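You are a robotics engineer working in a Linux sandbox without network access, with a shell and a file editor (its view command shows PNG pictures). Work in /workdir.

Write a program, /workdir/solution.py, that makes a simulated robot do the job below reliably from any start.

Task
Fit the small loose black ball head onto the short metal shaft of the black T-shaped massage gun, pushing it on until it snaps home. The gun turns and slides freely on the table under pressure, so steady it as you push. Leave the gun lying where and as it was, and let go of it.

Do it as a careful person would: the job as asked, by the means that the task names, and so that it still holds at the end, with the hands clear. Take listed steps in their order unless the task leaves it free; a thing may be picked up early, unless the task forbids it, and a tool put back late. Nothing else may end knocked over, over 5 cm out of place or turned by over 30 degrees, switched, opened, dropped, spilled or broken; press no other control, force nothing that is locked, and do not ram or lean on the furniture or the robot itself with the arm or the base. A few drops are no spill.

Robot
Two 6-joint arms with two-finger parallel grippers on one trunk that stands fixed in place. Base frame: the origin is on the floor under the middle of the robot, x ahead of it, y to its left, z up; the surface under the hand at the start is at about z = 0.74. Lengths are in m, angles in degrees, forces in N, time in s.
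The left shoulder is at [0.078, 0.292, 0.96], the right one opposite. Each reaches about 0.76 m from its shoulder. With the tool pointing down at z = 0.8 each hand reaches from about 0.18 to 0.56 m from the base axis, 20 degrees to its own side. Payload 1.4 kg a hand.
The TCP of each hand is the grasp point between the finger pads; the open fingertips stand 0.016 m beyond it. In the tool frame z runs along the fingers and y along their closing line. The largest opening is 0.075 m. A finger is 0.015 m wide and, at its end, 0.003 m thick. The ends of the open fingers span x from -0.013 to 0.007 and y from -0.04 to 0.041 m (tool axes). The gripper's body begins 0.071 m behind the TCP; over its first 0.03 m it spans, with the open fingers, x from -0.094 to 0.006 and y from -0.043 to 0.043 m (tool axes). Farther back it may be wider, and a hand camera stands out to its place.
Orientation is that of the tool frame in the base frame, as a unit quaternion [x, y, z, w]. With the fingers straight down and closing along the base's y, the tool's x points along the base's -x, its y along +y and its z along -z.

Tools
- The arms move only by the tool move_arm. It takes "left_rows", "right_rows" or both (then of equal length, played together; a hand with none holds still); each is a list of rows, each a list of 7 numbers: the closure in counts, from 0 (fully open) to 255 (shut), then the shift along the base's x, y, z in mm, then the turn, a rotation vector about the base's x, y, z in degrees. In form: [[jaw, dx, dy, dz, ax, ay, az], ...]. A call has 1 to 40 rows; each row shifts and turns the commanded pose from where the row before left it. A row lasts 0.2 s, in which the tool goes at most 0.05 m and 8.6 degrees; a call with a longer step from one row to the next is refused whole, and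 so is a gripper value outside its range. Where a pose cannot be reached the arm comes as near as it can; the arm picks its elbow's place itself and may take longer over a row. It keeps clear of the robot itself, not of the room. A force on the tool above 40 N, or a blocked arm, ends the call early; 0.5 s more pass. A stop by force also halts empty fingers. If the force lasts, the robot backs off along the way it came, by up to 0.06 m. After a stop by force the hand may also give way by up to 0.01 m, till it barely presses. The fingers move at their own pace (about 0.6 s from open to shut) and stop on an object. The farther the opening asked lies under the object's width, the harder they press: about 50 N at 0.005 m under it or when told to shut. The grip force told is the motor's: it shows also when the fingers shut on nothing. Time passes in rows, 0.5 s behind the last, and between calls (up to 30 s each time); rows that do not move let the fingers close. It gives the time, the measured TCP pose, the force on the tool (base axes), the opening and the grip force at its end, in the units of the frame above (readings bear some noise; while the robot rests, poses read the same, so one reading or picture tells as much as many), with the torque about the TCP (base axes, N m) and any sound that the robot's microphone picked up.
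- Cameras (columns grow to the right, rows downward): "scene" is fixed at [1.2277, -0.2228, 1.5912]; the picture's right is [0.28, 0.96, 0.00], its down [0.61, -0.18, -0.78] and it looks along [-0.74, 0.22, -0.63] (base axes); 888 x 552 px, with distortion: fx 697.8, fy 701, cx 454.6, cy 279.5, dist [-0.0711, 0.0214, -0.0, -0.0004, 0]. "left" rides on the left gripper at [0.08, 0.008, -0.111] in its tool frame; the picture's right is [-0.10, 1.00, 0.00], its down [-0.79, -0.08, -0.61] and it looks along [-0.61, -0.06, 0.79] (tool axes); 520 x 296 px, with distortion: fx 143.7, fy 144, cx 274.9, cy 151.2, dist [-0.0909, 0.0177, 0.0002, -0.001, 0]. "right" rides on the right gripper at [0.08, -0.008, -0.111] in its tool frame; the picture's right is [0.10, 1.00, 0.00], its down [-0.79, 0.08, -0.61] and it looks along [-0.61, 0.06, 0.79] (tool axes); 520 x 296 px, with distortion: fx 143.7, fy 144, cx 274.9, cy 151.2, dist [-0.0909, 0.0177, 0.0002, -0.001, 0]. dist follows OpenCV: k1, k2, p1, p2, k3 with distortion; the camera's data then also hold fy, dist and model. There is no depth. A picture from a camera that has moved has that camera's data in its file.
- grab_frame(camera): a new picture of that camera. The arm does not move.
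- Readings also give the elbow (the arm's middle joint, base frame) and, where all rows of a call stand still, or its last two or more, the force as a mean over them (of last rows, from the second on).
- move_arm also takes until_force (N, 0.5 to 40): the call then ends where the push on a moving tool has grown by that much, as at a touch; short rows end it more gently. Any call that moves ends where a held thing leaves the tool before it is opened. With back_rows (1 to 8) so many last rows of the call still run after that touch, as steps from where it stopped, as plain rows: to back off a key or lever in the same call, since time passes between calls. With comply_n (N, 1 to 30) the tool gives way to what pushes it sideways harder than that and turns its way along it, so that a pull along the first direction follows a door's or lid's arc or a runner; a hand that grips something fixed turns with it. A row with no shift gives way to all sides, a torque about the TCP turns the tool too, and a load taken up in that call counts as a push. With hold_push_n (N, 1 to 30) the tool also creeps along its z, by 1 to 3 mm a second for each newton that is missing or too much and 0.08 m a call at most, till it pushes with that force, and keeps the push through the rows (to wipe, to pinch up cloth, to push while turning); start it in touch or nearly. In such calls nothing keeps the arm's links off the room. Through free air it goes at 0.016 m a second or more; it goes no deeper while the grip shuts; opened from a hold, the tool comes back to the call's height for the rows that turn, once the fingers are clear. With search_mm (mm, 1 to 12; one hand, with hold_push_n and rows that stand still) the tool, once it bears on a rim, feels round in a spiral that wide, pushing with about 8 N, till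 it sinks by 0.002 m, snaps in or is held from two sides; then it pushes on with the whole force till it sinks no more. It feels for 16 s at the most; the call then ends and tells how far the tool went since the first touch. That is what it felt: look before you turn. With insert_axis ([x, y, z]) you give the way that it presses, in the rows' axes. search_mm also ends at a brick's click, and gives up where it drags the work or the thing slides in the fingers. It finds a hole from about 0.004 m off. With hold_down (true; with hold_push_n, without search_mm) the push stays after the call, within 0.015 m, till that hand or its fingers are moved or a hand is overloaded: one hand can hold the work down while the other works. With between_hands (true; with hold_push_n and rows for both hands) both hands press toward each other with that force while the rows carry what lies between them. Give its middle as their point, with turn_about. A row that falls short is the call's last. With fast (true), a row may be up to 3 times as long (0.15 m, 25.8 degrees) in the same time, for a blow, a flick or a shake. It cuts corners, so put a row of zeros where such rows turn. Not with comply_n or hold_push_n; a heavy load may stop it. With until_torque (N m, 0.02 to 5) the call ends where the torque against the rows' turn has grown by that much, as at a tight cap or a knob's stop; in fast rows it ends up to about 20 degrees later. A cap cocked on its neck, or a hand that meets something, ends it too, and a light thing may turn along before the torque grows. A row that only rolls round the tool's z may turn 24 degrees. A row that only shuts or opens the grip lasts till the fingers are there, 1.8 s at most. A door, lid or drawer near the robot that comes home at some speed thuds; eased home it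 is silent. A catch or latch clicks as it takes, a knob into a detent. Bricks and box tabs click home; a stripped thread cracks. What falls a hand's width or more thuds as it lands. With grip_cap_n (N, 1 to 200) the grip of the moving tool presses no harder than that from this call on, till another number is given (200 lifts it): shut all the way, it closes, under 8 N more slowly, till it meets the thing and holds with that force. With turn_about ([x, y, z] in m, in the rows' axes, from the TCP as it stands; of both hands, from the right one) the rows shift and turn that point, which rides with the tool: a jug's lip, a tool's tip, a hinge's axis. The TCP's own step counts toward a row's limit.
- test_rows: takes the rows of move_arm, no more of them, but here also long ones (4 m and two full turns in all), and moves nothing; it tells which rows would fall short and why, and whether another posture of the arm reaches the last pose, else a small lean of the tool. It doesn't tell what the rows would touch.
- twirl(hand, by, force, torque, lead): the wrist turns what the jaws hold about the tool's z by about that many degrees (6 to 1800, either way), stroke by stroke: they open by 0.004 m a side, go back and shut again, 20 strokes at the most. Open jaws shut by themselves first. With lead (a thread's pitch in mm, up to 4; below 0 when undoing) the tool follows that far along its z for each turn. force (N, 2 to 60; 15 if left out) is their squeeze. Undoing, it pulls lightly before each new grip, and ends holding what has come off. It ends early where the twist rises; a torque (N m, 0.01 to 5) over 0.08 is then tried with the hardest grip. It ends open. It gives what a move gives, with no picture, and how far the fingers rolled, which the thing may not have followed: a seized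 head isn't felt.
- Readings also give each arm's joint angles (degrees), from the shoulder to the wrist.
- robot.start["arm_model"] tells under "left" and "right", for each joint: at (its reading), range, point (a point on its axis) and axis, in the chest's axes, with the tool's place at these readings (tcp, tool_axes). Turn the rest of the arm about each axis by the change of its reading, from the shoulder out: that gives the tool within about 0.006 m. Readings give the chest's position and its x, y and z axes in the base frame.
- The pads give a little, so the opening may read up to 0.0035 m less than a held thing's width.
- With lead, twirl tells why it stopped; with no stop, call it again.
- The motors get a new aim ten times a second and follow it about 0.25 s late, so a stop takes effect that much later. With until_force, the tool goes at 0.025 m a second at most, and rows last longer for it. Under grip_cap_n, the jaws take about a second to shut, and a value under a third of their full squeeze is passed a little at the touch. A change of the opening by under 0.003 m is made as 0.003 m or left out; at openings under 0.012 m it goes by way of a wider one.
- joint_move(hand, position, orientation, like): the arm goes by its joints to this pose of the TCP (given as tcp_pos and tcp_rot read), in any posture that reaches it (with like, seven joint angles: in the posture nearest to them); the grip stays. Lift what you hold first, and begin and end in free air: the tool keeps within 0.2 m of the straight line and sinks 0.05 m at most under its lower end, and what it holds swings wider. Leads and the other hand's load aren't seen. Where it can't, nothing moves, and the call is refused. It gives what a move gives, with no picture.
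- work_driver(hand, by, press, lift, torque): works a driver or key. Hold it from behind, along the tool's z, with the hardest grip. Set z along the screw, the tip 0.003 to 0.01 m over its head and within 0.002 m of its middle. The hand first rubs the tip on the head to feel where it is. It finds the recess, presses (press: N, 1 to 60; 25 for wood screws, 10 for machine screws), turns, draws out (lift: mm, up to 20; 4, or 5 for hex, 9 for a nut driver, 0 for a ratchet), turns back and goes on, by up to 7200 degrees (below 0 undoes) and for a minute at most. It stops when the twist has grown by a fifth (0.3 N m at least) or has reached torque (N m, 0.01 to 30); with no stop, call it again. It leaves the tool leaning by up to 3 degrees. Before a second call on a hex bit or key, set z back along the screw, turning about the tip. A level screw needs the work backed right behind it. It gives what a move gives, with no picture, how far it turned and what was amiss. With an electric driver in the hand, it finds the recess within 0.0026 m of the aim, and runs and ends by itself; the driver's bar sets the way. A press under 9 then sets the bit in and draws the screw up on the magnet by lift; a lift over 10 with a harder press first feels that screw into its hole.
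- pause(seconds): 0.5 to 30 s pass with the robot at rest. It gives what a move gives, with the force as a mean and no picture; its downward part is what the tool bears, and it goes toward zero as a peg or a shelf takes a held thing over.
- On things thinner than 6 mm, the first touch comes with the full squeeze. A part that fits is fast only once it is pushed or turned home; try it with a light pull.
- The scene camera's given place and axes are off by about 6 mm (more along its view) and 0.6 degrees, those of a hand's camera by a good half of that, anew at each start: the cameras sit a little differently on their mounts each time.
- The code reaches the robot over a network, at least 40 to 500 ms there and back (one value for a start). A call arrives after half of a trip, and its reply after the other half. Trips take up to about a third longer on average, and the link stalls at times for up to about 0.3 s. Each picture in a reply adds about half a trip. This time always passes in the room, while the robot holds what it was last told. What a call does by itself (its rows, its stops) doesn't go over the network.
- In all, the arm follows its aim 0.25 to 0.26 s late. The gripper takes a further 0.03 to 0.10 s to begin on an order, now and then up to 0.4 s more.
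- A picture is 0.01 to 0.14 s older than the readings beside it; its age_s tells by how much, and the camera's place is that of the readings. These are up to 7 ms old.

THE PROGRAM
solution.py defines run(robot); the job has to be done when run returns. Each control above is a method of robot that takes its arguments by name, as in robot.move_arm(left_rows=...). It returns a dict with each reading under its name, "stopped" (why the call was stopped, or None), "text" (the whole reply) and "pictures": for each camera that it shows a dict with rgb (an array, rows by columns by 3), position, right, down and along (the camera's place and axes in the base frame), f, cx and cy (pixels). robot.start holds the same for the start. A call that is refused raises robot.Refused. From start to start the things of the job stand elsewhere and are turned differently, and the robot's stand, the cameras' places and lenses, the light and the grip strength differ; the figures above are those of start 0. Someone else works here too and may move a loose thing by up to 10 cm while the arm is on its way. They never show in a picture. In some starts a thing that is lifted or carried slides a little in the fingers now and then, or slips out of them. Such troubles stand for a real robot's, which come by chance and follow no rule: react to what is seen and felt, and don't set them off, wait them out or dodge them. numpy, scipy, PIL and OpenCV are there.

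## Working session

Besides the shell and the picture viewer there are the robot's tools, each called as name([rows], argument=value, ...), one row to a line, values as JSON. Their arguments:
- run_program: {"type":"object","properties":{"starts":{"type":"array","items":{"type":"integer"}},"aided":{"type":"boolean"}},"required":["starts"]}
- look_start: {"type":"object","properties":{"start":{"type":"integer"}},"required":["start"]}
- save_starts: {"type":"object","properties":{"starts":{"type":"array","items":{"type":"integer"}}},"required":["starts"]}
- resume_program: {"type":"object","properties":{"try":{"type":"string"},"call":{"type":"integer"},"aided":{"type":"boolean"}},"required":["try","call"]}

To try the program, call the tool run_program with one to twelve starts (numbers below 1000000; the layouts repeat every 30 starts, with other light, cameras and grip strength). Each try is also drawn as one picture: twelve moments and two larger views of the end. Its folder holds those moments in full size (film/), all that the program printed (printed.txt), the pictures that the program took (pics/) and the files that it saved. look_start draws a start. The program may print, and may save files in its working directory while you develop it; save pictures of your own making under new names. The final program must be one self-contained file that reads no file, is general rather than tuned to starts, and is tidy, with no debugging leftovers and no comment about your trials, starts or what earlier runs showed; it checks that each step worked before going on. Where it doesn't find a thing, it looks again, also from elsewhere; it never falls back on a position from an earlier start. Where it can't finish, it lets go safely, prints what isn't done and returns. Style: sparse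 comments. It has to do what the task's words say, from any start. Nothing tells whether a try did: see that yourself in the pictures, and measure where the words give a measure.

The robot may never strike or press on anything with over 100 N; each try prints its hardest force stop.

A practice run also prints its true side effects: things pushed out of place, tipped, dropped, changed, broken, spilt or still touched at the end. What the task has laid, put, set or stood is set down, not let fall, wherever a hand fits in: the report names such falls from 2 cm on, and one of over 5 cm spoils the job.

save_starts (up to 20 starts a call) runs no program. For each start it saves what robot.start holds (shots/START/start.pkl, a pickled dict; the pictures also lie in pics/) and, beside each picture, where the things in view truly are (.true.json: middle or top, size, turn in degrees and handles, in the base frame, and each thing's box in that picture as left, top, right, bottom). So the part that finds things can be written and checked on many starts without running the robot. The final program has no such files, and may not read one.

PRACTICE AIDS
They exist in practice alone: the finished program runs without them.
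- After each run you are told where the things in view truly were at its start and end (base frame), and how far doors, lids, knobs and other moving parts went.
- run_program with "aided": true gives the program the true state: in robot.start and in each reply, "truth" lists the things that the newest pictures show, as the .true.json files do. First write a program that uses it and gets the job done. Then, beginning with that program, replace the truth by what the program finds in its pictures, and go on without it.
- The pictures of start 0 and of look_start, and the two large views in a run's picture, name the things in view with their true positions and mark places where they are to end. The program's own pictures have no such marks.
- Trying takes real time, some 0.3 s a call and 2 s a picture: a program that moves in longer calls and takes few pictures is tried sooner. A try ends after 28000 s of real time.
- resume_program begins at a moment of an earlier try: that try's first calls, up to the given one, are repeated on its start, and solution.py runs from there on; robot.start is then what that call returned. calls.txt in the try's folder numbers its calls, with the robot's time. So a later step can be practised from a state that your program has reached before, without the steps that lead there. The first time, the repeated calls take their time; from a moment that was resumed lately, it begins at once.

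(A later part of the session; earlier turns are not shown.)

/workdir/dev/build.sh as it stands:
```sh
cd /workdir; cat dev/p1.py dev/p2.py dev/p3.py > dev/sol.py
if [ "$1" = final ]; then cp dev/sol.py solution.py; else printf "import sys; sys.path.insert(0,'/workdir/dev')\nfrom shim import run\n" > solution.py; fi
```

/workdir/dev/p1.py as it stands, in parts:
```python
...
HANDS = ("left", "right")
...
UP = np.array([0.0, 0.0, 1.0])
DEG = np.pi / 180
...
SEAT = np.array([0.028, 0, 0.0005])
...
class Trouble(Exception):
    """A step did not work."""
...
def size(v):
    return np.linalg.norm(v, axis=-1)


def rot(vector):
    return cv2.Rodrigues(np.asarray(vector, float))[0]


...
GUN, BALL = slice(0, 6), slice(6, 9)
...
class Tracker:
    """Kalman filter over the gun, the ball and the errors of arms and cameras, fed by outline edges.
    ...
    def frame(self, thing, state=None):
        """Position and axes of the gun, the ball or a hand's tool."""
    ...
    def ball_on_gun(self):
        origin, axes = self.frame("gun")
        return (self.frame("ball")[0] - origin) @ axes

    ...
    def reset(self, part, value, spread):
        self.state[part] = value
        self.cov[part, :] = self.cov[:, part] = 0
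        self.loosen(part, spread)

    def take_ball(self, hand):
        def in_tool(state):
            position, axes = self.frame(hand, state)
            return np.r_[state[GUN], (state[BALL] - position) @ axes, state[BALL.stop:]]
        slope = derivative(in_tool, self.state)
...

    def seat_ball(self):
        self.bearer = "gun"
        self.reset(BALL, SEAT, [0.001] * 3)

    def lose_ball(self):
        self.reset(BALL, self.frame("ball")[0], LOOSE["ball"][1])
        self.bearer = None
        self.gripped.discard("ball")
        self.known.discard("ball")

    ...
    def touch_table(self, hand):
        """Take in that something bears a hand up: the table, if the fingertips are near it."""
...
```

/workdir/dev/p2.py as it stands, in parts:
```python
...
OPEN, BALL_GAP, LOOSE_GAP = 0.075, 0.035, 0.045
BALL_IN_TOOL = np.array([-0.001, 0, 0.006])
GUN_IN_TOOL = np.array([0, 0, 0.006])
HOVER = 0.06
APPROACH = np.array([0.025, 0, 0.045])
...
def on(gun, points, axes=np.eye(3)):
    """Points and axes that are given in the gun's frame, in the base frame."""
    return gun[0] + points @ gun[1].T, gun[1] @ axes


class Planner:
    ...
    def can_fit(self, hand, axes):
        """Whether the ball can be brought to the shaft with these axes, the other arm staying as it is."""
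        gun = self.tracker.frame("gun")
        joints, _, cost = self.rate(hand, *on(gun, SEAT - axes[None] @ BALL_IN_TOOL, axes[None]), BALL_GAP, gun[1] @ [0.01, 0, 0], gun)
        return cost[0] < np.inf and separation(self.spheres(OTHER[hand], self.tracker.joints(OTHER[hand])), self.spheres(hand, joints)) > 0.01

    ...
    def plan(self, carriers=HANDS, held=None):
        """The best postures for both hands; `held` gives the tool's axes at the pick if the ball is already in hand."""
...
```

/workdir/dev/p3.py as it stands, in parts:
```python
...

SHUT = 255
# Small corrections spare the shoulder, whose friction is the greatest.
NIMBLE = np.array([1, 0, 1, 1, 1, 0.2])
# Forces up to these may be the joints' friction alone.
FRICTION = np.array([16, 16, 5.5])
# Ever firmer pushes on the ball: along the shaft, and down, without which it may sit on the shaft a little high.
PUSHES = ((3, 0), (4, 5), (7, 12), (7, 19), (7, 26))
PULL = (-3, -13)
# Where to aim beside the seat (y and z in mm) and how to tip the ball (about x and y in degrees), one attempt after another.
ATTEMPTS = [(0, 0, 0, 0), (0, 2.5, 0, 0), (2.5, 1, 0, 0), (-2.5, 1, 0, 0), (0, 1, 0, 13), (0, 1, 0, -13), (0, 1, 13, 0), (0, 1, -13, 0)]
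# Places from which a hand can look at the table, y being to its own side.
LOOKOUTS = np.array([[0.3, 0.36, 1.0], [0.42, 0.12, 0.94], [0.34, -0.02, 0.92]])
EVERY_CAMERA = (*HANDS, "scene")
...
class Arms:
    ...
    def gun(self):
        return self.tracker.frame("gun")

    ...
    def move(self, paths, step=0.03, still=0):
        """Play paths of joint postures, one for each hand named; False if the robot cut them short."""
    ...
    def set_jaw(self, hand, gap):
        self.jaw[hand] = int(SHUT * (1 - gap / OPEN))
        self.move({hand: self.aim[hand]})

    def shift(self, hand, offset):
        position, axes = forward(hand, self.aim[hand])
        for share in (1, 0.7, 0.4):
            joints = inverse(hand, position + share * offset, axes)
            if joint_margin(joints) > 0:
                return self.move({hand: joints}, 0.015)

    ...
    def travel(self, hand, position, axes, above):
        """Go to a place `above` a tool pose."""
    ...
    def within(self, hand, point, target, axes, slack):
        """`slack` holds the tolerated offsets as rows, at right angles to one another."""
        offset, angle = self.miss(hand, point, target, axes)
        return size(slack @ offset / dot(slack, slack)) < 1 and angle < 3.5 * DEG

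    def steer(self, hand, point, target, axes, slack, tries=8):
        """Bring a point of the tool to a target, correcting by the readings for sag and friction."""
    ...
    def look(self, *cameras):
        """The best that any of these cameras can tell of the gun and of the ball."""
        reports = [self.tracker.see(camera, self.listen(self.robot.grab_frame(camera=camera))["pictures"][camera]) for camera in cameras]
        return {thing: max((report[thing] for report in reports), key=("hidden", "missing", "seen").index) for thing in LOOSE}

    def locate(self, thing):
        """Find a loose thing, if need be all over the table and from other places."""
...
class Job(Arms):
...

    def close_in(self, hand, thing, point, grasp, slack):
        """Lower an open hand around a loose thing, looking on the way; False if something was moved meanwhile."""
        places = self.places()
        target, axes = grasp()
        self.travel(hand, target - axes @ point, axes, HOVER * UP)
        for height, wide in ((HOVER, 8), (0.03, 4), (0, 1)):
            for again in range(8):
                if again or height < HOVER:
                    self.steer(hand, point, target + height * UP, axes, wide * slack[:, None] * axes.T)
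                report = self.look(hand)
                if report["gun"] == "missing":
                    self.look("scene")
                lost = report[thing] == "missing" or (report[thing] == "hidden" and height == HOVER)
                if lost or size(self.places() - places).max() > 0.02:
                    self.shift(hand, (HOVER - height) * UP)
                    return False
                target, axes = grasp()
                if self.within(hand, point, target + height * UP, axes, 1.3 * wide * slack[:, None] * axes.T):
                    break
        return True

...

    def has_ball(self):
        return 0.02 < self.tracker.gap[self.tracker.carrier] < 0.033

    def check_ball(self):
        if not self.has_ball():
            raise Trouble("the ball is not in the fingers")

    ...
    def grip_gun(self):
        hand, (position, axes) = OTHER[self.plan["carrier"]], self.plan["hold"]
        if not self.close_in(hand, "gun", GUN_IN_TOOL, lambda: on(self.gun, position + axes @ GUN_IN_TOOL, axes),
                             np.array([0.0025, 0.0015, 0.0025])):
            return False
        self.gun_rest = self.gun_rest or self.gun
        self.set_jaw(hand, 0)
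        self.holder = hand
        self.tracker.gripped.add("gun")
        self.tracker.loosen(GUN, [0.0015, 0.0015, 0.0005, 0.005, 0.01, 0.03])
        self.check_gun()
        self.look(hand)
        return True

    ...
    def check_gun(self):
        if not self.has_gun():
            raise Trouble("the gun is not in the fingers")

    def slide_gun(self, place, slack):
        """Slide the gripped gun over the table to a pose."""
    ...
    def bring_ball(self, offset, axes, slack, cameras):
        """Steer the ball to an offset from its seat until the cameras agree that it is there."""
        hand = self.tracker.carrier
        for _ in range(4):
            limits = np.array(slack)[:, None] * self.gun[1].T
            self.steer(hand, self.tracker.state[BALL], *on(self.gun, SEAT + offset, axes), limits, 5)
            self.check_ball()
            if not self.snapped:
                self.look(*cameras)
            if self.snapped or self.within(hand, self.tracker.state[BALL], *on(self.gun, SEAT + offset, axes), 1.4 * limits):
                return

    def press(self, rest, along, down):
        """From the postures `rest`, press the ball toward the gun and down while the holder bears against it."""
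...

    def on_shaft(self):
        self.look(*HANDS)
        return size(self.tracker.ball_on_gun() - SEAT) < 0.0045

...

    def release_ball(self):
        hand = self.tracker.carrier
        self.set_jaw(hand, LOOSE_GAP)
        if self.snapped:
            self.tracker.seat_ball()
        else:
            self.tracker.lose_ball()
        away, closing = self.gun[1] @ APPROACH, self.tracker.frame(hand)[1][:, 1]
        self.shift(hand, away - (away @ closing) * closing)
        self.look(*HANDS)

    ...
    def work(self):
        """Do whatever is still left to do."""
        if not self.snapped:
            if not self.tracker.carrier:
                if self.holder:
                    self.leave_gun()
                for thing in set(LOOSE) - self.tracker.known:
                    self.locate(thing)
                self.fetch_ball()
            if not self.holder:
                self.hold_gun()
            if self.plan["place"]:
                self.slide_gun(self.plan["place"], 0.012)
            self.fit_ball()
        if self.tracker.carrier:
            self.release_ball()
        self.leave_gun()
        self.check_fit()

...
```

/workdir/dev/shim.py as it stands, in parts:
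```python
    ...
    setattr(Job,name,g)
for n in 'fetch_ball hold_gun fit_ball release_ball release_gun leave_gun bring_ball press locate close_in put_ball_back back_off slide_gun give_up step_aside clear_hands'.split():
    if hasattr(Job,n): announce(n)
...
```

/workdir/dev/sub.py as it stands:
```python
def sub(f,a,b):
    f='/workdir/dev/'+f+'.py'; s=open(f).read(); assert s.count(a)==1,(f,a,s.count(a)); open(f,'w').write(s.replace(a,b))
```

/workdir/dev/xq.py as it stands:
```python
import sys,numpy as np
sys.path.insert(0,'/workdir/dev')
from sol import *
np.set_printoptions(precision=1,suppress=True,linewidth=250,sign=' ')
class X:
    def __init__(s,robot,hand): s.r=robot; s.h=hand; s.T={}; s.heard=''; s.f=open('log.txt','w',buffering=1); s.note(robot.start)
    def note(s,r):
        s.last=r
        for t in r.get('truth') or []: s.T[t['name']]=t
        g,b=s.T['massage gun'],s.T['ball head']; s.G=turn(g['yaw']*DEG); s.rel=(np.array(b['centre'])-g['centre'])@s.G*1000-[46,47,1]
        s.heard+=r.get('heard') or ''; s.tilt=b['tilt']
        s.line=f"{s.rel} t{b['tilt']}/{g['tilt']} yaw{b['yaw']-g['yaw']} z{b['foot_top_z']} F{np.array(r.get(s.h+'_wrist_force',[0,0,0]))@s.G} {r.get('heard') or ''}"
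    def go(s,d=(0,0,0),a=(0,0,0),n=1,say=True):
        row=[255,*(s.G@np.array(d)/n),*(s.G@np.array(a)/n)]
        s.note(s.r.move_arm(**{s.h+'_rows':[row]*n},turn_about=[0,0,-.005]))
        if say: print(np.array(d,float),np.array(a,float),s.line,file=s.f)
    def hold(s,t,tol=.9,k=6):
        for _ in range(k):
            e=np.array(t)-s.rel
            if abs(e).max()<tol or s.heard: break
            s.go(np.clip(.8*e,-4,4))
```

```bash
cd /workdir; ls runs/037_start41; head -3 runs/037_start41/calls.txt; grep -nE '^#' runs/036_start41/log.txt | head -24 | cut -c1-120; awk '/^# bring_ball \[ *10/{f=1} f' runs/036_start41/log.txt | head -40 | cut -c1-190
```

```text
calls.txt
film
film.png
log.txt
printed.txt
solution.py
1 6.1 s move_arm
2 9.1 s move_arm
3 9.2 s grab_frame
4:# fetch_ball
5:# plan 0.77 carrier left hold [-96.    0.8] 176/30/-7 fit 192/-30/0 pick 240/-30/0  0.1s
6:# close_in left ball [-1.  0.  6.] [ 2.   0.6  2. ]
20:# hold_gun
21:# locate gun
23:# plan 0.75 carrier left hold [-96.    0.8] 176/30/-7 fit 192/-30/1 pick 240/-30/1  0.0s
24:# close_in right gun [ 0.  0.  6.] [ 2.5  1.5  2.5]
34:# fit_ball
39:# bring_ball [ 20.   0.  22.] [ 5.  5.  5.] ['left']
42:# bring_ball [ 10.   0.   2.] [ 3.   2.   2.5]
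48:# bring_ball [ 1.  0.  0.] [ 1.8  1.   1.8]
57:# press 3 0
59:# press 4 5
63:# press 7 12
67:# press 7 19
71:# press 7 26
75:# press -3 -13
80:# bring_ball [ 10.    0.    4.5] [ 3.   2.   2.5]
86:# bring_ball [ 1.   0.   2.5] [ 1.8  1.   1.8]
95:# press 3 0
97:# press 4 5
101:# press 7 12
105:# press 7 19
109:# press 7 26
# bring_ball [ 10.   0.   2.] [ 3.   2.   2.5]
   30  36.8 move l2 p[ 463.6  284.7  767.6] F[-0.2  0.3  2.1] g24.9 true[ 44.4   2.6   6. ] t6 
   31  37.7 move l1 p[ 463.   279.3  763.1] F[ 2.9  0.7  0.7] g26.5 true[ 39.   0.   2.] t6 
L  32 left  ss c7 g73/76 b48/48 est[ 39.5   0.2   1.3] true[ 39.   0.   2.] tilt6/1 dg[ 0.7 -1.6 -0.1]-0.1 db[ 0.9 -1.2 -1.1]
L  33 right sh c0 g49/63 est[ 39.4   0.2   1.3] true[ 38.1   1.8   1. ] tilt6/1 dg[ 0.7 -1.6 -0. ]-0.1 db[ 2.9 -1.1 -0. ]
L  34 scene ss c2 g64/77 b23/23 est[ 39.2   0.3   2.1] true[ 38.1   1.8   1. ] tilt6/1 dg[ 0.6 -1.6 -0. ]-0.1 db[ 2.6 -1.4  0.7]
# bring_ball [ 1.  0.  0.] [ 1.8  1.   1.8]
   35  39.5 move l1 p[ 457.3  271.   759.6] F[ 0.3  0.9  0. ] g27.8 true[30.1  2.3 -1. ] t5 
   36  40.4 move l1 p[ 457.   270.1  760.1] F[ 0.7  0.6  0.5] g27.8 true[28.3  1.5 -1. ] t5 
L  37 left  ss c1 g73/76 b42/44 est[28.3  1.5 -0.7] true[28.3  1.5 -1. ] tilt5/1 dg[ 0.7 -1.6 -0.1]-0.1 db[ 0.7 -1.6  0. ]
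L  38 right sh c0 g44/58 est[28.3  1.5 -0.8] true[28.3  1.5 -1. ] tilt5/1 dg[ 0.7 -1.6 -0. ]-0.1 db[ 0.7 -1.6  0. ]
   39  42.0 move l1 p[ 457.   269.7  760. ] F[-2.7 -1.   1.1] g27.8 true[28.3  1.5 -1. ] t5 
   40  42.8 move l1 p[ 458.1  270.1  760.5] F[-6.8 -2.   2.1] g27.8 true[28.7  0.6 -1. ] t5 
L  41 left  ss c1 g73/76 b42/44 est[ 28.9   0.4   0.1] true[28.7  0.6 -1. ] tilt5/1 dg[ 0.8 -1.6 -0.1]-0.1 db[ 1.  -1.5  0.8]
L  42 right sh c0 g42/58 est[ 28.9   0.4   0.1] true[28.7  0.6 -1. ] tilt5/1 dg[ 0.8 -1.6 -0. ]-0.1 db[ 1.  -1.5  0.9]
# press 3 0
   43  44.9 move l4 p[ 457.9  268.1  760.6] F[ 0.5  1.8  0.3] g27.8 r4 p[ 401.3  158.8  768.9] F[-4.4 -7.1  3.8] g42.1 true[27.8  0.1 -1. ] t5 
# press 4 5
   44  46.5 move l5 p[ 456.9  268.3  756. ] F[-3.1  1.7  4. ] g27.8 r5 p[ 400.9  158.9  768.5] F[-0.9 -2.8  5.8] g42.1 true[27.4  1.  -5. ] t5 
L  45 left  ss c2 g72/76 b42/44 est[27.9  1.  -2.9] true[27.4  1.  -5. ] tilt5/1 dg[ 0.4 -2.  -0.9]-0.3 db[ 0.6 -1.7  0.7]
L  46 right sh c1 g41/56 est[27.9  1.  -3.2] true[27.4  1.  -5. ] tilt5/1 dg[ 0.2 -1.8 -0.7]-0.2 db[ 0.4 -1.4  0.7]
# press 7 12
   47  49.0 move l6 p[ 456.   268.7  754. ] F[ 5.   6.4  9.6] g27.8 r6 p[ 400.3  158.8  767.5] F[-1.2 -2.6 10.4] g42.1 true[27.4  1.  -5. ] t5 
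L  48 left  ss c4 g72/76 b44/44 est[27.9  1.1 -2.5] true[27.4  1.  -5. ] tilt5/1 dg[-0.  -1.7 -1.5]-0.3 db[ 0.1 -1.3  0.4]
L  49 right sh c1 g41/55 est[27.9  1.1 -2.9] true[27.4  1.  -5. ] tilt5/1 dg[-0.1 -1.8 -1.2]-0.3 db[ 0.1 -1.4  0.5]
# press 7 19
   50  51.6 move l6 p[ 456.6  269.5  752.1] F[  5.2   6.2  16.5] g27.8 r6 p[ 399.8  158.5  766.5] F[-1.2 -2.5 13.2] g42.1 true[27.4  1.  -5. ] t5 
L  51 left  ss c4 g71/76 b42/44 est[27.8  1.3 -2.4] true[27.4  1.  -5. ] tilt5/1 dg[ 0.3 -1.4 -2.1]-0.4 db[ 0.4 -1.  -0.1]
L  52 right sh c1 g40/54 est[27.8  1.2 -2.7] true[27.4  1.  -5. ] tilt5/1 dg[ 0.2 -1.5 -1.9]-0.4 db[ 0.3 -1.1  0. ]
# press 7 26
   53  54.2 move l6 p[ 456.1  269.9  750.2] F[  1.6   4.8  22.9] g27.8 r6 p[ 399.7  158.2  765.8] F[-3.2 -5.7 14.9] g42.1 true[27.4  1.  -5. ] t5 
L  54 left  ss c3 g72/76 b44/44 est[27.8  1.3 -2.3] true[27.4  1.  -5. ] tilt5/1 dg[-0.1 -1.3 -2.6]-0.4 db[-0.1 -0.9 -0.5]
L  55 right sh c1 g40/56 est[27.8  1.3 -2.5] true[27.4  1.  -5. ] tilt5/1 dg[-0.  -1.4 -2.5]-0.4 db[ 0.  -1.  -0.4]
# press -3 -13
   56  59.5 move l20 p[ 471.1  261.8  797.4] F[ 3.6  1.2 -2.7] g27.8 r20 p[ 398.9  155.8  765.3] F[ 0.5 -0.3 13.2] g42.0 true[ 24.9 -14.3  35. ] t11 
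L  57 left  ss c16 g79/82 b44/44 est[ 24.  -14.2  38.3] true[ 24.9 -14.3  35. ] tilt11/1 dg[-0.4 -1.1 -1.9]0.6 db[-0.2 -1.5  0.9]
L  58 right ss c18 g63/76 b25/25 est[ 24.3 -13.9  36.3] true[ 24.9 -14.3  35. ] tilt11/1 dg[-0.4 -2.7 -2.4]0.4 db[-0.2 -2.5 -1.9]
   59  63.4 move r13 p[ 401.6  158.7  769. ] F[ 0.6 -0.8  1.9] g42.0 true[ 25.8 -13.8  35. ] t11 
# bring_ball [ 10.    0.    4.5] [ 3.   2.   2.5]
   60  64.8 move l4 p[ 467.9  277.6  775.9] F[ 2.8 -0.2  0.1] g27.8 true[38.6 -3.9 15. ] t7 
```

```bash
cd /workdir; cat > solution.py <<'E'
import sys; sys.path.insert(0,'/workdir/dev')
from xq import *
def run(robot):
    x=X(robot,'left'); P=lambda *a:print(*a,file=x.f)
    P(x.line)
    x.go(a=(-3,0,0)); x.go(a=(-3,0,0)); x.go()
    for cap in (20,8,4,2,1):
        r=robot.move_arm(left_rows=[[255,0,0,0,0,0,0]]*4,grip_cap_n=cap); x.note(r); P('cap',cap,x.line,r['left_finger_gap'],r['left_grasp_force'])
    x.go()
    r=robot.move_arm(left_rows=[[255,0,0,0,0,0,0]]*4,grip_cap_n=200); x.note(r); P('cap off',x.line,r['left_finger_gap'],r['left_grasp_force'])
    for _ in range(4):
        if not x.heard: x.go((0,0,-2))
E
```

```text
(no output)
```

resume_program(try="036_start41", call=42, aided=true)

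```text
start 41: the program ran to its end; ended at 60 s after 14 calls; force stops 0; side effects: gun head is still touched; massage gun is still touched; picture: runs/039_start41/film.png
truly, at the start (base frame, m): massage gun middle [0.468, 0.181, 0.76], turned 66.0 degrees; ball head middle [0.42, -0.06, 0.755], turned -90.0 degrees; mate cup middle [0.608, -0.217, 0.788], turned -90.0 degrees; flat side panel middle [0.665, 0.269, 0.74], its own corners [[0.558, 0.327, 0.74], [0.557, 0.215, 0.74], [0.771, 0.211, 0.74], [0.773, 0.323, 0.74]], 100% lying open; panel sleeve middle [0.616, 0.556, 0.951], turned -164.0 degrees; flask cup middle [0.608, -0.315, 0.972], turned -70.0 degrees; vacuum flask middle [0.608, -0.315, 0.857], turned -70.0 degrees
truly, at the end (base frame, m): massage gun middle [0.468, 0.18, 0.76], turned 64.0 degrees; ball head middle [0.458, 0.267, 0.756], turned -76.0 degrees; flat side panel middle [0.665, 0.269, 0.74], its own corners [[0.558, 0.327, 0.74], [0.557, 0.215, 0.74], [0.771, 0.211, 0.74], [0.773, 0.323, 0.74]], 100% lying open; flat side panel middle [0.726, 0.261, 0.741], its own corners [[0.622, 0.323, 0.741], [0.615, 0.212, 0.741], [0.83, 0.199, 0.74], [0.837, 0.31, 0.74]], 100% lying open; inner tier steel tube middle [0.617, 0.552, 0.748], turned -164.0 degrees; panel sleeve middle [0.616, 0.556, 0.748], turned -164.0 degrees; phone middle [0.697, -0.07, 0.79], turned -130.0 degrees; loose steel tube middle [0.779, 0.054, 0.745], turned -90.0 degrees; loose steel tube middle [0.791, 0.028, 0.745], turned -92.0 degrees; mate cup middle [0.608, -0.217, 0.788], turned -90.0 degrees; loose steel tube middle [0.82, 0.04, 0.745], turned -92.0 degrees; loose steel tube middle [0.825, 0.008, 0.745], turned -92.0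 degrees
```

```bash
cd /workdir; cat runs/039_start41/log.txt
```

```text
[28.7  0.6 -1. ] t5/1 yaw-140.0 z[0.744, 0.777] F[-3.7  2.6  1. ] 
[ 0.  0.  0.] [-3.  0.  0.] [27.4 -1.2 -5. ] t8/1 yaw-140.0 z[0.738, 0.773] F[ 3.9 -4.9 -1.8] 
[ 0.  0.  0.] [-3.  0.  0.] [27.8  0.1 -5. ] t11/1 yaw-140.0 z[0.738, 0.775] F[ 5.2 -3.5 -1.3] 
[ 0.  0.  0.] [ 0.  0.  0.] [27.8  0.1 -5. ] t11/1 yaw-140.0 z[0.738, 0.775] F[ 3.8 -2.7 -1.7] 
cap 20 [27.8  0.1 -5. ] t11/1 yaw-140.0 z[0.738, 0.775] F[ 2.9 -3.2 -2. ]  0.0283 20.9
cap 8 [27.8  0.1 -5. ] t11/1 yaw-140.0 z[0.738, 0.775] F[-0.4  0.4 -0.7]  0.0286 7.9
cap 4 [28.2 -0.8 -5. ] t11/1 yaw-140.0 z[0.738, 0.775] F[-0.1  0.  -0.8]  0.0286 8.0
cap 2 [28.2 -0.8 -5. ] t11/1 yaw-140.0 z[0.738, 0.775] F[ 2.1 -2.3 -1.6]  0.0287 6.7
cap 1 [27.8  0.1 -5. ] t11/1 yaw-140.0 z[0.738, 0.775] F[ 0.8 -0.4  0.1]  0.0288 5.4
[ 0.  0.  0.] [ 0.  0.  0.] [27.8  0.1 -5. ] t11/1 yaw-140.0 z[0.738, 0.775] F[ 2.7 -2.1 -1. ] 
cap off [27.8  0.1 -5. ] t11/1 yaw-140.0 z[0.738, 0.775] F[ 3.7 -2.3 -1.7]  0.0278 53.5
[ 0.  0. -2.] [ 0.  0.  0.] [27.8  0.1 -5. ] t11/1 yaw-140.0 z[0.738, 0.775] F[ 2.1 -2.2  1.1] 
[ 0.  0. -2.] [ 0.  0.  0.] [27.8  0.1 -5. ] t11/1 yaw-140.0 z[0.738, 0.775] F[ 0.4  0.4  0. ] 
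[ 0.  0. -2.] [ 0.  0.  0.] [27.8  0.1 -5. ] t11/1 yaw-140.0 z[0.738, 0.775] F[ 2.5 -1.8  0.6] 
[ 0.  0. -2.] [ 0.  0.  0.] [27.8  0.1 -5. ] t11/1 yaw-140.0 z[0.738, 0.775] F[ 0.1  1.3  2.2] 
```

```bash
cd /workdir; sed -n 86,118p runs/036_start41/log.txt | grep -v '^L' | cut -c1-170 | sed 's/p\[[^]]*\]//g'; echo; grep -B22 snap runs/036_start41/log.txt | grep -v '^L' | sed 's/p\[[^]]*\]//g'
```

```text
# bring_ball [ 1.   0.   2.5] [ 1.8  1.   1.8]
   65  67.6 move l1  F[-0.8 -0.1  0.1] g27.8 true[32.3  4.1 -2. ] t5 
   66  68.4 move l1  F[-2.6  0.6  0. ] g27.8 true[30.5  3.2 -1. ] t5 
   67  69.2 move l1  F[-4.1 -1.1  0.1] g27.8 true[ 31.    2.3   1. ] t5 
   70  70.8 move l1  F[-3.3 -0.6  0.9] g27.8 true[27.9 -0.4  3. ] t6 
# press 3 0
   73  72.9 move l4  F[-3.   1.6  0.6] g27.8 r4  F[-2.3 -4.1  3. ] g41.8 true[27.9 -0.4  3. ] t6 
# press 4 5
   74  74.5 move l5  F[-2.7  1.6  4.5] g27.8 r5  F[ 0.5 -0.   5.6] g41.8 true[27.9 -0.4  2. ] t6 
# press 7 12
   77  77.1 move l6  F[  4.4   5.2  10. ] g27.8 r6  F[-0.8 -3.5 10.1] g41.8 true[27.9 -0.4  1. ] t5 
# press 7 19
   80  79.7 move l6  F[-0.8  3.2 15.7] g27.8 r6  F[-1.5 -2.3 13.2] g41.8 true[27.4  2.8 -5. ] t5 
# press 7 26
   83  82.2 move l6  F[  1.8   4.5  21.2] g27.8 r6  F[-0.6 -2.1 15. ] g41.8 true[27.4  2.8 -5. ] t5 
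# press -3 -13
   86  87.6 move l21  F[ 1.2 -0.4 -1.8] g27.8 r21  F[  0.3   0.3  13.5] g41.7 true[ 26.2 -14.7  42. ] t11 
   89  91.7 move r13  F[ 5.1  6.1  1.4] g41.7 true[ 26.5 -13.   42. ] t11 
# bring_ball [ 10.    2.5   3. ] [ 3.   2.   2.5]

  172 160.4 move l1  F[ 3.9  2.1  4.8] g27.8 true[29.4 -1.3  3. ] t16 
  173 161.2 move l1  F[ 4.8  2.9  5.3] g27.8 true[29.4 -1.3  2. ] t16 
  174 162.1 move l1  F[ 3.2  4.1  5.2] g27.8 true[29.4 -1.3  2. ] t16 
  175 162.9 move l1  F[ 4.2  4.3  5.1] g27.8 true[29.4 -1.3  2. ] t17 
  176 163.7 move l1  F[ 3.9  3.6  6.3] g27.8 true[29.4 -1.3  2. ] t17 
  179 165.3 move l1  F[-3.5 -0.1  8.3] g27.8 true[29.4 -1.3  2. ] t15 
  182 166.8 move l1  F[ 1.3  2.4  7.4] g27.8 true[28.9 -0.4  2. ] t15 
# press 3 0
  185 169.2 move l5  F[ 0.5  3.9  8. ] g27.8 r5  F[-3.4 -4.7  3.8] g41.6 true[28.  -0.9  2. ] t14 
# press 4 5
  186 170.8 move l5  F[  1.6   4.5  10.6] g27.8 r5  F[ 0.  -1.1  6.3] g41.6 true[27.1  0.9 -6. ] t14 
  189 172.6 move r2  F[-5.  -5.7  2.1] g41.6 true[27.1  0.9 -6. ] t14 
# bring_ball [ 10.   0.   3.] [ 3.   2.   2.5]
  190 173.8 move l3  F[-4.5  2.9  7.5] g27.8 true[28.9 -0.4 -1. ] t2 ('!!', {'heard': 'snap'})
```

```bash
cd /workdir; cat > solution.py <<'E'
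import sys; sys.path.insert(0,'/workdir/dev')
from xq import *
def run(robot):
    x=X(robot,'left'); P=lambda *a:print(*a,file=x.f)
    P(x.line)
    def jaw(j,n=2,**k):
        r=robot.move_arm(left_rows=[[j,0,0,0,0,0,0]]*n,**k); x.note(r); P('jaw',j,k,x.line,r['left_finger_gap'],r['left_grasp_force'])
    for cap in (8,1):
        jaw(255,4,grip_cap_n=cap)
    jaw(158,grip_cap_n=200); jaw(150); jaw(140); jaw(130); jaw(130,10)
    jaw(255)
    for _ in range(10):
        if not x.heard: x.go((0,0,-2))
E
```

```text
(no output)
```

resume_program(try="036_start41", call=73, aided=true)

```text
start 41: the program ran to its end; ended at 92 s after 18 calls; force stops 0; side effects: gun head is still touched; massage gun is still touched; picture: runs/040_start41/film.png
truly, at the start (base frame, m): massage gun middle [0.468, 0.181, 0.76], turned 66.0 degrees; ball head middle [0.42, -0.06, 0.755], turned -90.0 degrees; mate cup middle [0.608, -0.217, 0.788], turned -90.0 degrees; flat side panel middle [0.665, 0.269, 0.74], its own corners [[0.558, 0.327, 0.74], [0.557, 0.215, 0.74], [0.771, 0.211, 0.74], [0.773, 0.323, 0.74]], 100% lying open; panel sleeve middle [0.616, 0.556, 0.951], turned -164.0 degrees; flask cup middle [0.608, -0.315, 0.972], turned -70.0 degrees; vacuum flask middle [0.608, -0.315, 0.857], turned -70.0 degrees
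truly, at the end (base frame, m): massage gun middle [0.467, 0.181, 0.76], turned 63.0 degrees; ball head middle [0.459, 0.268, 0.762], turned -95.0 degrees; flat side panel middle [0.665, 0.269, 0.74], its own corners [[0.558, 0.327, 0.74], [0.557, 0.215, 0.74], [0.771, 0.211, 0.74], [0.773, 0.323, 0.74]], 100% lying open; flat side panel middle [0.726, 0.261, 0.741], its own corners [[0.622, 0.323, 0.741], [0.615, 0.212, 0.741], [0.83, 0.199, 0.74], [0.837, 0.31, 0.74]], 100% lying open; inner tier steel tube middle [0.617, 0.552, 0.748], turned -164.0 degrees; panel sleeve middle [0.616, 0.556, 0.748], turned -164.0 degrees; phone middle [0.697, -0.07, 0.79], turned -130.0 degrees; loose steel tube middle [0.779, 0.054, 0.745], turned -90.0 degrees; loose steel tube middle [0.791, 0.028, 0.745], turned -92.0 degrees; loose steel tube middle [0.82, 0.04, 0.745], turned -92.0 degrees; mate cup middle [0.608, -0.217, 0.788], turned -90.0 degrees; loose steel tube middle [0.825, 0.008, 0.745], turned -92.0 degrees
```

```bash
cd /workdir; cat runs/040_start41/log.txt
```

```text
[27.9 -0.4  3. ] t6/1 yaw-139.0 z[0.747, 0.781] F[-0.6  1.7  0.2] 
jaw 255 {'grip_cap_n': 8} [27.9 -0.4  3. ] t6/1 yaw-139.0 z[0.748, 0.781] F[-0.2  2.5  0.7]  0.0285 9.9
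jaw 255 {'grip_cap_n': 1} [27.9 -0.4  4. ] t6/1 yaw-139.0 z[0.748, 0.781] F[ 0.2  3.7 -0.1]  0.0288 6.1
jaw 158 {'grip_cap_n': 200} [27.9 -0.4  4. ] t6/1 yaw-139.0 z[0.748, 0.781] F[ 0.3  1.8  0.5]  0.0278 53.1
jaw 150 {} [ 27.4   0.5   2. ] t1/1 yaw-154.0 z[0.748, 0.778] F[-1.8  1.2 -0.4]  0.0309 0.4
jaw 140 {} [ 28.3   1.    1. ] t1/1 yaw-156.0 z[0.747, 0.778] F[ 0.7  0.1  0.6]  0.0339 0.0
jaw 130 {} [ 28.3   1.    1. ] t1/1 yaw-156.0 z[0.747, 0.778] F[ 0.8  0.3  1.1]  0.0369 0.0
jaw 130 {} [ 28.3   1.    1. ] t1/1 yaw-156.0 z[0.747, 0.778] F[ 1.   0.1  0.6]  0.0369 0.0
jaw 255 {} [ 27.4   0.5   2. ] t3/1 yaw-158.0 z[0.748, 0.779] F[-1.2  2.8  0.8]  0.0277 58.8
[ 0.  0. -2.] [ 0.  0.  0.] [ 27.4   0.5   2. ] t3/1 yaw-158.0 z[0.747, 0.779] F[-0.8  1.1  2. ] 
[ 0.  0. -2.] [ 0.  0.  0.] [ 27.4   0.5   1. ] t3/1 yaw-158.0 z[0.747, 0.778] F[-1.4  2.7  2.5] 
[ 0.  0. -2.] [ 0.  0.  0.] [ 27.4   0.5   1. ] t3/1 yaw-158.0 z[0.747, 0.778] F[-1.9  2.6  2.6] 
[ 0.  0. -2.] [ 0.  0.  0.] [ 27.4   0.5   1. ] t3/1 yaw-158.0 z[0.747, 0.778] F[-2.7  5.3  3.1] 
[ 0.  0. -2.] [ 0.  0.  0.] [27.9 -0.4  1. ] t3/1 yaw-158.0 z[0.747, 0.778] F[-3.   3.2  4.4] 
[ 0.  0. -2.] [ 0.  0.  0.] [27.9 -0.4  1. ] t3/1 yaw-158.0 z[0.747, 0.778] F[-3.2  5.1  4.8] 
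[ 0.  0. -2.] [ 0.  0.  0.] [27.9 -0.4  1. ] t3/1 yaw-158.0 z[0.747, 0.778] F[ 4.1 -1.2  4.1] 
[ 0.  0. -2.] [ 0.  0.  0.] [27.9 -0.4  1. ] t3/1 yaw-158.0 z[0.747, 0.778] F[-1.9  4.2  6.2] 
[ 0.  0. -2.] [ 0.  0.  0.] [27.9 -0.4  1. ] t3/1 yaw-158.0 z[0.746, 0.778] F[-1.5  4.1  7.4] 
[ 0.  0. -2.] [ 0.  0.  0.] [27.9 -0.4  1. ] t3/1 yaw-158.0 z[0.746, 0.778] F[-1.4  3.4  7.3] 
```

```bash
cd /workdir; cat > dev/t12.py <<'E'
import sys,pickle,glob,os,numpy as np
os.environ['OMP_NUM_THREADS']='1'
exec(open(os.environ.get('P1','/workdir/dev/p1.py')).read())
np.set_printoptions(precision=1,suppress=True,linewidth=250,sign=' ',floatmode='fixed')
for d in [d for p in sys.argv[1:] for d in sorted(glob.glob(f'runs/{p}/events.pkl'))]:
    st,EV=pickle.load(open(d,'rb')); k=Tracker(st); o=d[5:-11]; end=''; m=0
    for name,a,T,n,g in EV:
        if name=='follow' and n==0 or not hasattr(k,name): continue
        if name in('see','follow'): k.gripped=set(g)
        if name=='seat_ball' or m>8: break
        getattr(k,name)(*a)
        if name=='take_ball':
            A0=k.frame(a[0])[1]; o+=f" lean{np.degrees(np.arcsin(-A0[2,0])):.0f} take{k.state[BALL]*1000} sd{np.sqrt(np.diag(k.cov))[BALL]*1000} t{T.get('ball head',{}).get('tilt')}"
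        if name=='see' and k.carrier==a[0] and 'gun' in g and 'ball head' in T:
            m+=1; h,A=k.frame(a[0]); b=T['ball head']
            end=f" later{k.state[BALL]*1000} tiltest{np.degrees(np.arccos(A[2]@A0[2])):.1f} true{b['tilt']}"
    print(o+end)
E
python3 dev/t12.py '031*' '035*' > /tmp/a & python3 dev/t12.py '036*' > /tmp/b; wait; cat /tmp/a /tmp/b; sed -n 4,22p runs/036_start32/log.txt | cut -c1-180
```

```text
031_start0 lean30 take[-2.2  0.0  5.6] sd[ 1.0  0.3  1.2] t5 later[-0.9 -0.2  4.1] tiltest2.3 true0
031_start1 lean-30 take[ 0.1  0.0  6.1] sd[ 0.9  0.3  1.0] t3 later[-0.6  0.2  5.6] tiltest0.9 true1
031_start18 lean45 take[-1.6  0.0  5.6] sd[ 1.0  0.3  1.3] t1 later[-1.9 -0.5  5.2] tiltest9.1 true8
031_start22 lean-36 take[ 1.7  0.0  6.2] sd[ 0.9  0.3  1.1] t1
031_start26 lean22 take[-2.1  0.0  7.2] sd[ 1.2  0.3  1.3] t2 later[-6.2 -0.1  7.4] tiltest5.5 true1
031_start4 lean45 take[-1.9  0.0  6.5] sd[ 1.0  0.3  1.2] t2 later[-0.8  0.3  6.0] tiltest2.9 true4
031_start7 lean10 take[-1.5  0.0  4.1] sd[ 1.0  0.3  1.2] t4
031_start8 lean44 take[-1.3  0.0  6.1] sd[ 1.0  0.3  1.2] t1
035_start0 lean-30 take[-1.0  0.0  5.1] sd[ 0.9  0.3  1.1] t1 later[-2.0  0.2  5.8] tiltest1.4 true1
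035_start15 lean-30 take[-0.2  0.0  5.6] sd[ 0.9  0.3  1.1] t0 later[-0.8 -0.0  5.7] tiltest1.2 true1
035_start8 lean-31 take[-1.8  0.0  6.5] sd[ 0.8  0.3  1.1] t2 lean36 take[ 698.8    0.0  375.8] sd[ 5.3  0.3  7.2] t1 later[ 693.2    0.0  375.7] tiltest2.1 true4
036_start32 lean-31 take[-0.1  0.0  4.4] sd[ 1.1  0.3  1.3] t30 later[ 1.7  0.0  3.3] tiltest0.4 true28
036_start35 lean-31 take[-2.0  0.0  3.6] sd[ 1.0  0.3  1.2] t2 later[-0.6  0.1  3.2] tiltest0.5 true3
036_start36 lean-30 take[-0.7  0.0  5.2] sd[ 0.9  0.3  1.2] t4 later[-0.9 -0.2  4.5] tiltest4.7 true1
036_start38 lean-30 take[ 0.4  0.0  6.5] sd[ 1.0  0.3  1.2] t0 later[-0.3  0.1  6.5] tiltest0.8 true0
036_start39 lean-31 take[-2.8  0.0  6.1] sd[ 0.9  0.3  1.1] t3 later[-3.3 -0.2  6.2] tiltest3.1 true6
036_start41 lean-30 take[-2.0  0.0  5.0] sd[ 1.0  0.3  1.3] t7 later[-1.1 -0.3  4.8] tiltest2.2 true5
# fetch_ball
# plan 2.33 carrier right hold [-60.8 -44. ] 87/-20/8 fit 156/-30/0 pick 110/-30/0 slide[ 47 -91 -60] 2.2s
# close_in right ball [-1.  0.  6.] [ 2.   0.6  2. ]
    1  10.2 move r13 p[374.1 -11.4 823.4] F[ 1.3  0.7  0.3] g75.0 true[ -65.5 -278.5   -6. ] t0 
L   2 right ss c2 g26/26 b100/100 r100/100 est[ -65.6 -279.5   -1.2] true[ -65.5 -278.5   -6. ] tilt0/1 dg[ 2.5  2.3 -0. ]-0.3 db[ 1.3  1.5 -0. ]
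    3  12.1 move r4 p[370.9  -8.5 790.6] F[ 2.8  0.7  0.8] g75.0 true[ -65.5 -278.5   -6. ] t0 
L   4 right ss c8 g17/17 b100/100 r100/100 est[ -65.6 -279.5   -1.3] true[ -65.5 -278.5   -6. ] tilt0/1 dg[ 1.8  2.8  0. ]-0.3 db[ 0.4  1.9 -0. ]
    5  13.8 move r3 p[367.2  -5.  762.1] F[ 1.2  0.1  1.9] g75.0 true[ -65.5 -278.5   -6. ] t0 
    6  14.7 move r1 p[366.7  -4.5 760.2] F[ 0.3 -0.7  2.6] g75.0 true[ -65.5 -278.5   -6. ] t0 
L   7 right hs c2 b100/100 r100/100 est[ -65.6 -279.5   -1.3] true[ -65.5 -278.5   -6. ] tilt0/1 dg[ 1.9  3.   0. ]-0.3 db[ 0.5  2.2 -0. ]
    8  16.7 move r1 p[362.7  -5.5 759. ] F[-0.3 -1.   2.2] g25.0 true[ -70.4 -277.6   -6. ] t30 
    9  18.4 move r5 p[359.8  -6.8 807. ] F[ 2.3 -0.7 -3.3] g25.0 true[ -73.6 -278.    41. ] t29 
L  10 right ss c2 g25/25 b48/48 est[ -73.3 -278.4   46. ] true[ -73.6 -278.    41. ] tilt29/1 dg[ 1.9  3.   0.1]-0.3 db[ 0.7  2.   0.3]
# hold_gun
# locate gun
L  11 scene ss c0 g89/100 b21/21 est[ -73.7 -277.8   45.9] true[ -73.6 -278.    41. ] tilt29/1 dg[ 1.8  3.   0. ]-0.3 db[ 0.5  2.5  0.2]
# plan 2.13 carrier right hold [-60.8 -43.5] 88/-15/8 fit 158/-30/0 pick 110/-30/0 slide[ 48 -92 -60] 0.2s
# close_in left gun [ 0.  0.  6.] [ 2.5  1.5  2.5]
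   12  20.9 move r4 p[323.1 -40.  802.4] F[ 2.7  1.5 -2.4] g25.0 true[-117.8 -301.    37. ] t29 
```

```bash
cd /workdir/dev; cat sub.py; cp p3.py old_p3.py; cp p1.py old_p1.py; cp p2.py old_p2.py; python3 - <<'E'
from sub import sub
import re
sub('p2',"BALL_IN_TOOL = np.array([-0.001, 0, 0.006])","BALL_IN_TOOL = np.array([-0.001, 0, 0.0085])")
sub('p1',"(state[BALL] - position) @ axes, state[BALL.stop:]]","(self.frame(\"ball\", state)[0] - position) @ axes, state[BALL.stop:]]")
sub('p3','''# Ever firmer pushes on the ball: along the shaft, and down, without which it may sit on the shaft a little high.
PUSHES = ((3, 0), (4, 5), (7, 12), (7, 19), (7, 26))
PULL = (-3, -13)
# Where to aim beside the seat (y and z in mm) and how to tip the ball (about x and y in degrees), one attempt after another.
ATTEMPTS = [(0, 0, 0, 0), (0, 2.5, 0, 0), (2.5, 1, 0, 0), (-2.5, 1, 0, 0), (0, 1, 0, 13), (0, 1, 0, -13), (0, 1, 13, 0), (0, 1, -13, 0)]
''','''# Loads on the ball, toward the gun and down: to feel whether the shaft has caught it, and to push it home.
FEELS = ((3, 0), (3, 6), (-6, 0))
PUSHES = ((4, 6), (7, 12), (7, 18), (7, 24), (7, 29))
# Where to aim beside the shaft (mm) and how to tip the ball (about x and y in degrees), one attempt after another.
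ATTEMPTS = [(0, 0, 0), (2.5, 0, 0), (-2.5, 0, 0), (0, 20, 0), (0, -20, 0), (0, 10, 18), (0, -10, 18), (0, -10, -18), (0, 10, -18),
            (0, 36, 0), (0, -36, 0)]
''')
s=open('p3.py').read()
a=s.index('    def close_in('); b=s.index('    def has_ball(')
s=s[:a]+'''    def line_up(self, hand, point, grasp, slack, height):
        """Steer an open hand to a height over its grasp; tells what its camera made of the things, or None if one was moved."""
        places = self.places()
        for again in range(8):
            target, axes = grasp()
            if again or height < HOVER:
                self.steer(hand, point, target + height * UP, axes, slack[:, None] * axes.T)
            report = self.look(hand)
            if report["gun"] == "missing":
                self.look("scene")
            if size(self.places() - places).max() > 0.02:
                return None
            target, axes = grasp()
            if self.within(hand, point, target + height * UP, axes, 1.3 * slack[:, None] * axes.T):
                break
        return report

    def close_in(self, hand, thing, point, grasp, slack, narrow):
        """Lower a hand around a loose thing and narrow its jaws, looking on the way; False if something was moved meanwhile."""
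        target, axes = grasp()
        self.travel(hand, target - axes @ point, axes, HOVER * UP)
        for height, wide, gap in ((HOVER, 8, OPEN), (0.03, 4, OPEN), (0, 2, OPEN), (0, 1, narrow)):
            before = self.tracker.read[hand][0]
            self.set_jaw(hand, gap)
            if gap < OPEN and size(self.tracker.read[hand][0] - before) > 0.001:
                self.tracker.touch_table(hand)
            report = self.line_up(hand, point, grasp, wide * slack, height)
            if not report or report[thing] == "missing" or (report[thing] == "hidden" and height == HOVER):
                self.shift(hand, (HOVER - height) * UP)
                return False
        return True

    def fetch_ball(self):
        for again in range(6):
            if again:
                self.locate("ball")
            self.plan = self.planner.plan()
            hand = self.plan["carrier"]
            if self.close_in(hand, "ball", BALL_IN_TOOL, lambda: (self.tracker.frame("ball")[0], self.plan["pick"]), BALL_SLACK, LOOSE_GAP):
                self.ball_rest = self.tracker.frame("ball")[0]
                self.grip_ball(hand)
                self.shift(hand, HOVER * UP)
                self.check_ball()
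                self.look(hand)
                return
        raise Trouble("the ball could not be picked up")

    def grip_ball(self, hand):
        self.held_axes = self.tracker.frame(hand)[1]
        self.set_jaw(hand, 0)
        self.tracker.take_ball(hand)
        self.check_ball()

'''+s[b:]
a=s.index('    def on_shaft('); b=s.index('    def release_ball(')
s=s[:a]+'''    def withstands(self, loads):
        """Put one load after another on the ball; True if it snapped home or stayed on the shaft throughout."""
        rest, stayed = dict(self.aim), True
        for along, down in loads:
            if stayed and not self.snapped:
                self.press(rest, along, down)
                stayed = self.snapped or self.on_shaft()
        if stayed:
            self.press(rest, 0, 0 if self.snapped else 2)
        else:
            self.move({self.holder: rest[self.holder]}, 0.008)
        return stayed

    def on_shaft(self):
        self.look(*HANDS)
        offset = self.tracker.ball_on_gun() - SEAT
        return size(offset[:2]) < 0.0045 and -0.003 < offset[2] < 0.007

    def seek_shaft(self):
        """Offer the ball to the shaft till it snaps home or is caught."""
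        for aside, *tip in ATTEMPTS:
            axes = rot(np.r_[tip, 0] * DEG) @ self.plan["fit"]
            if any(tip) and not self.planner.can_fit(self.tracker.carrier, axes):
                continue
            self.bring_ball([0.01, aside / 1000, 0.001], axes, [0.003, 0.002, 0.0025], EVERY_CAMERA)
            for height in (-0.0015, 0.0025):
                self.bring_ball([0.0007, aside / 1000, height], axes, [0.0018, 0.001, 0.0015], HANDS)
            if self.withstands(FEELS):
                return
            self.check_gun()
        raise Trouble("the ball does not go onto the shaft")

    def regrip_ball(self):
        """Let the caught ball come square on the shaft, and take it again."""
        hand = self.tracker.carrier
        axes = self.tracker.frame(hand)[1]
        self.set_jaw(hand, LOOSE_GAP)
        self.tracker.seat_ball(0.003)
        if self.on_shaft():
            self.line_up(hand, BALL_IN_TOOL, lambda: (self.tracker.frame("ball")[0], axes), BALL_SLACK, 0)
        if not self.on_shaft():
            self.tracker.lose_ball()
            raise Trouble("the ball fell off the shaft")
        self.grip_ball(hand)
        self.plan["fit"] = self.gun[1].T @ self.held_axes

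    def fit_ball(self):
        hand = self.tracker.carrier
        target, axes = on(self.gun, SEAT, self.plan["fit"])
        self.travel(hand, target - axes @ BALL_IN_TOOL, axes, self.gun[1] @ APPROACH)
        self.check_ball()
        self.look(*EVERY_CAMERA)
        self.bring_ball([0.02, 0, 0.022], self.plan["fit"], [0.005] * 3, [hand])
        for _ in range(4):
            self.seek_shaft()
            if not self.snapped:
                self.regrip_ball()
                self.withstands(PUSHES)
            if self.snapped:
                return
        raise Trouble("the ball did not snap home")

'''+s[b:]
open('p3.py','w').write(s)
sub('p3','''        self.jaw[hand] = int(SHUT * (1 - gap / OPEN))
        self.move({hand: self.aim[hand]})''','''        jaw, self.jaw[hand] = self.jaw[hand], int(SHUT * (1 - gap / OPEN))
        if jaw != self.jaw[hand]:
            self.move({hand: self.aim[hand]})''')
sub('p3','''on(self.gun, position + axes @ GUN_IN_TOOL, axes),
                             np.array([0.0025, 0.0015, 0.0025])):
            return False
        self.gun_rest = self.gun_rest or self.gun
''','''on(self.gun, position + axes @ GUN_IN_TOOL, axes), GUN_SLACK, 0.058):
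            return False
        self.gun_rest, self.plan["place"] = self.gun_rest or self.gun, self.plan["place"] or self.gun
''')
sub('p3','''            if self.plan["place"]:
                self.slide_gun(self.plan["place"], 0.012)
''','''            self.slide_gun(self.plan["place"], 0.012)
''')
sub('p3','''SHUT = 255
''','''SHUT = 255
BALL_SLACK, GUN_SLACK = np.array([0.002, 0.0006, 0.0016]), np.array([0.0025, 0.0015, 0.0025])
''')
sub('p3',"self.tracker.seat_ball()","self.tracker.seat_ball(0.001)")
sub('p1','''    def seat_ball(self):
        self.bearer = "gun"
        self.reset(BALL, SEAT, [0.001] * 3)''','''    def seat_ball(self, play):
        self.bearer = "gun"
        self.reset(BALL, SEAT, [play] * 3)''')
sub('p3','''        for _ in range(4):
            limits =''','''        for _ in range(4):
            if self.snapped:
                return
            limits =''')
sub('p3','''            if not self.snapped:
                self.look(*cameras)
            if self.snapped or self.within(hand, self.tracker.state[BALL], *on(self.gun, SEAT + offset, axes), 1.4 * limits):''','''            self.look(*cameras)
            if self.within(hand, self.tracker.state[BALL], *on(self.gun, SEAT + offset, axes), 1.4 * limits):''')
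sub('shim',"'fetch_ball hold_gun","'regrip_ball seek_shaft fetch_ball hold_gun")
E
cd ..; bash dev/build.sh; python3 -c "import sys; sys.path.insert(0,'dev'); import shim"; sed -i 's/# bring_ball \\\[ \*1\\. /# bring_ball \\[ *0\\.7 +\\S+ +-1/' dev/sum.py; grep -n bring_ball dev/sum.py | cut -c1-150
```

```text
def sub(f,a,b):
    f='/workdir/dev/'+f+'.py'; s=open(f).read(); assert s.count(a)==1,(f,a,s.count(a)); open(f,'w').write(s.replace(a,b))
10:    i=[k for k,l in enumerate(L) if re.match(r'# bring_ball \[ *0\.7 +\S+ +-1',l)]
15:    o+=f" tries{len(i)} "+('SNAP@'+[l for l in L[:sn[0]] if l.startswith('#')][-1][2:].replace('bring_ball','b')[:11] if sn else 'NOSNAP')
```

```bash
cd /workdir/dev; python3 - <<'E'
from sub import sub
sub('p3',"GUN_SLACK, 0.058):","GUN_SLACK, OPEN):")
s=open('sum.py').read()
s=s.replace('''    G=[np''','''    o+=f" regrips{sum(l.startswith('# regrip') for l in L)}"
    G=[np''')
open('sum.py','w').write(s)
E
cd ..; bash dev/build.sh
```

```text
(no output)
```

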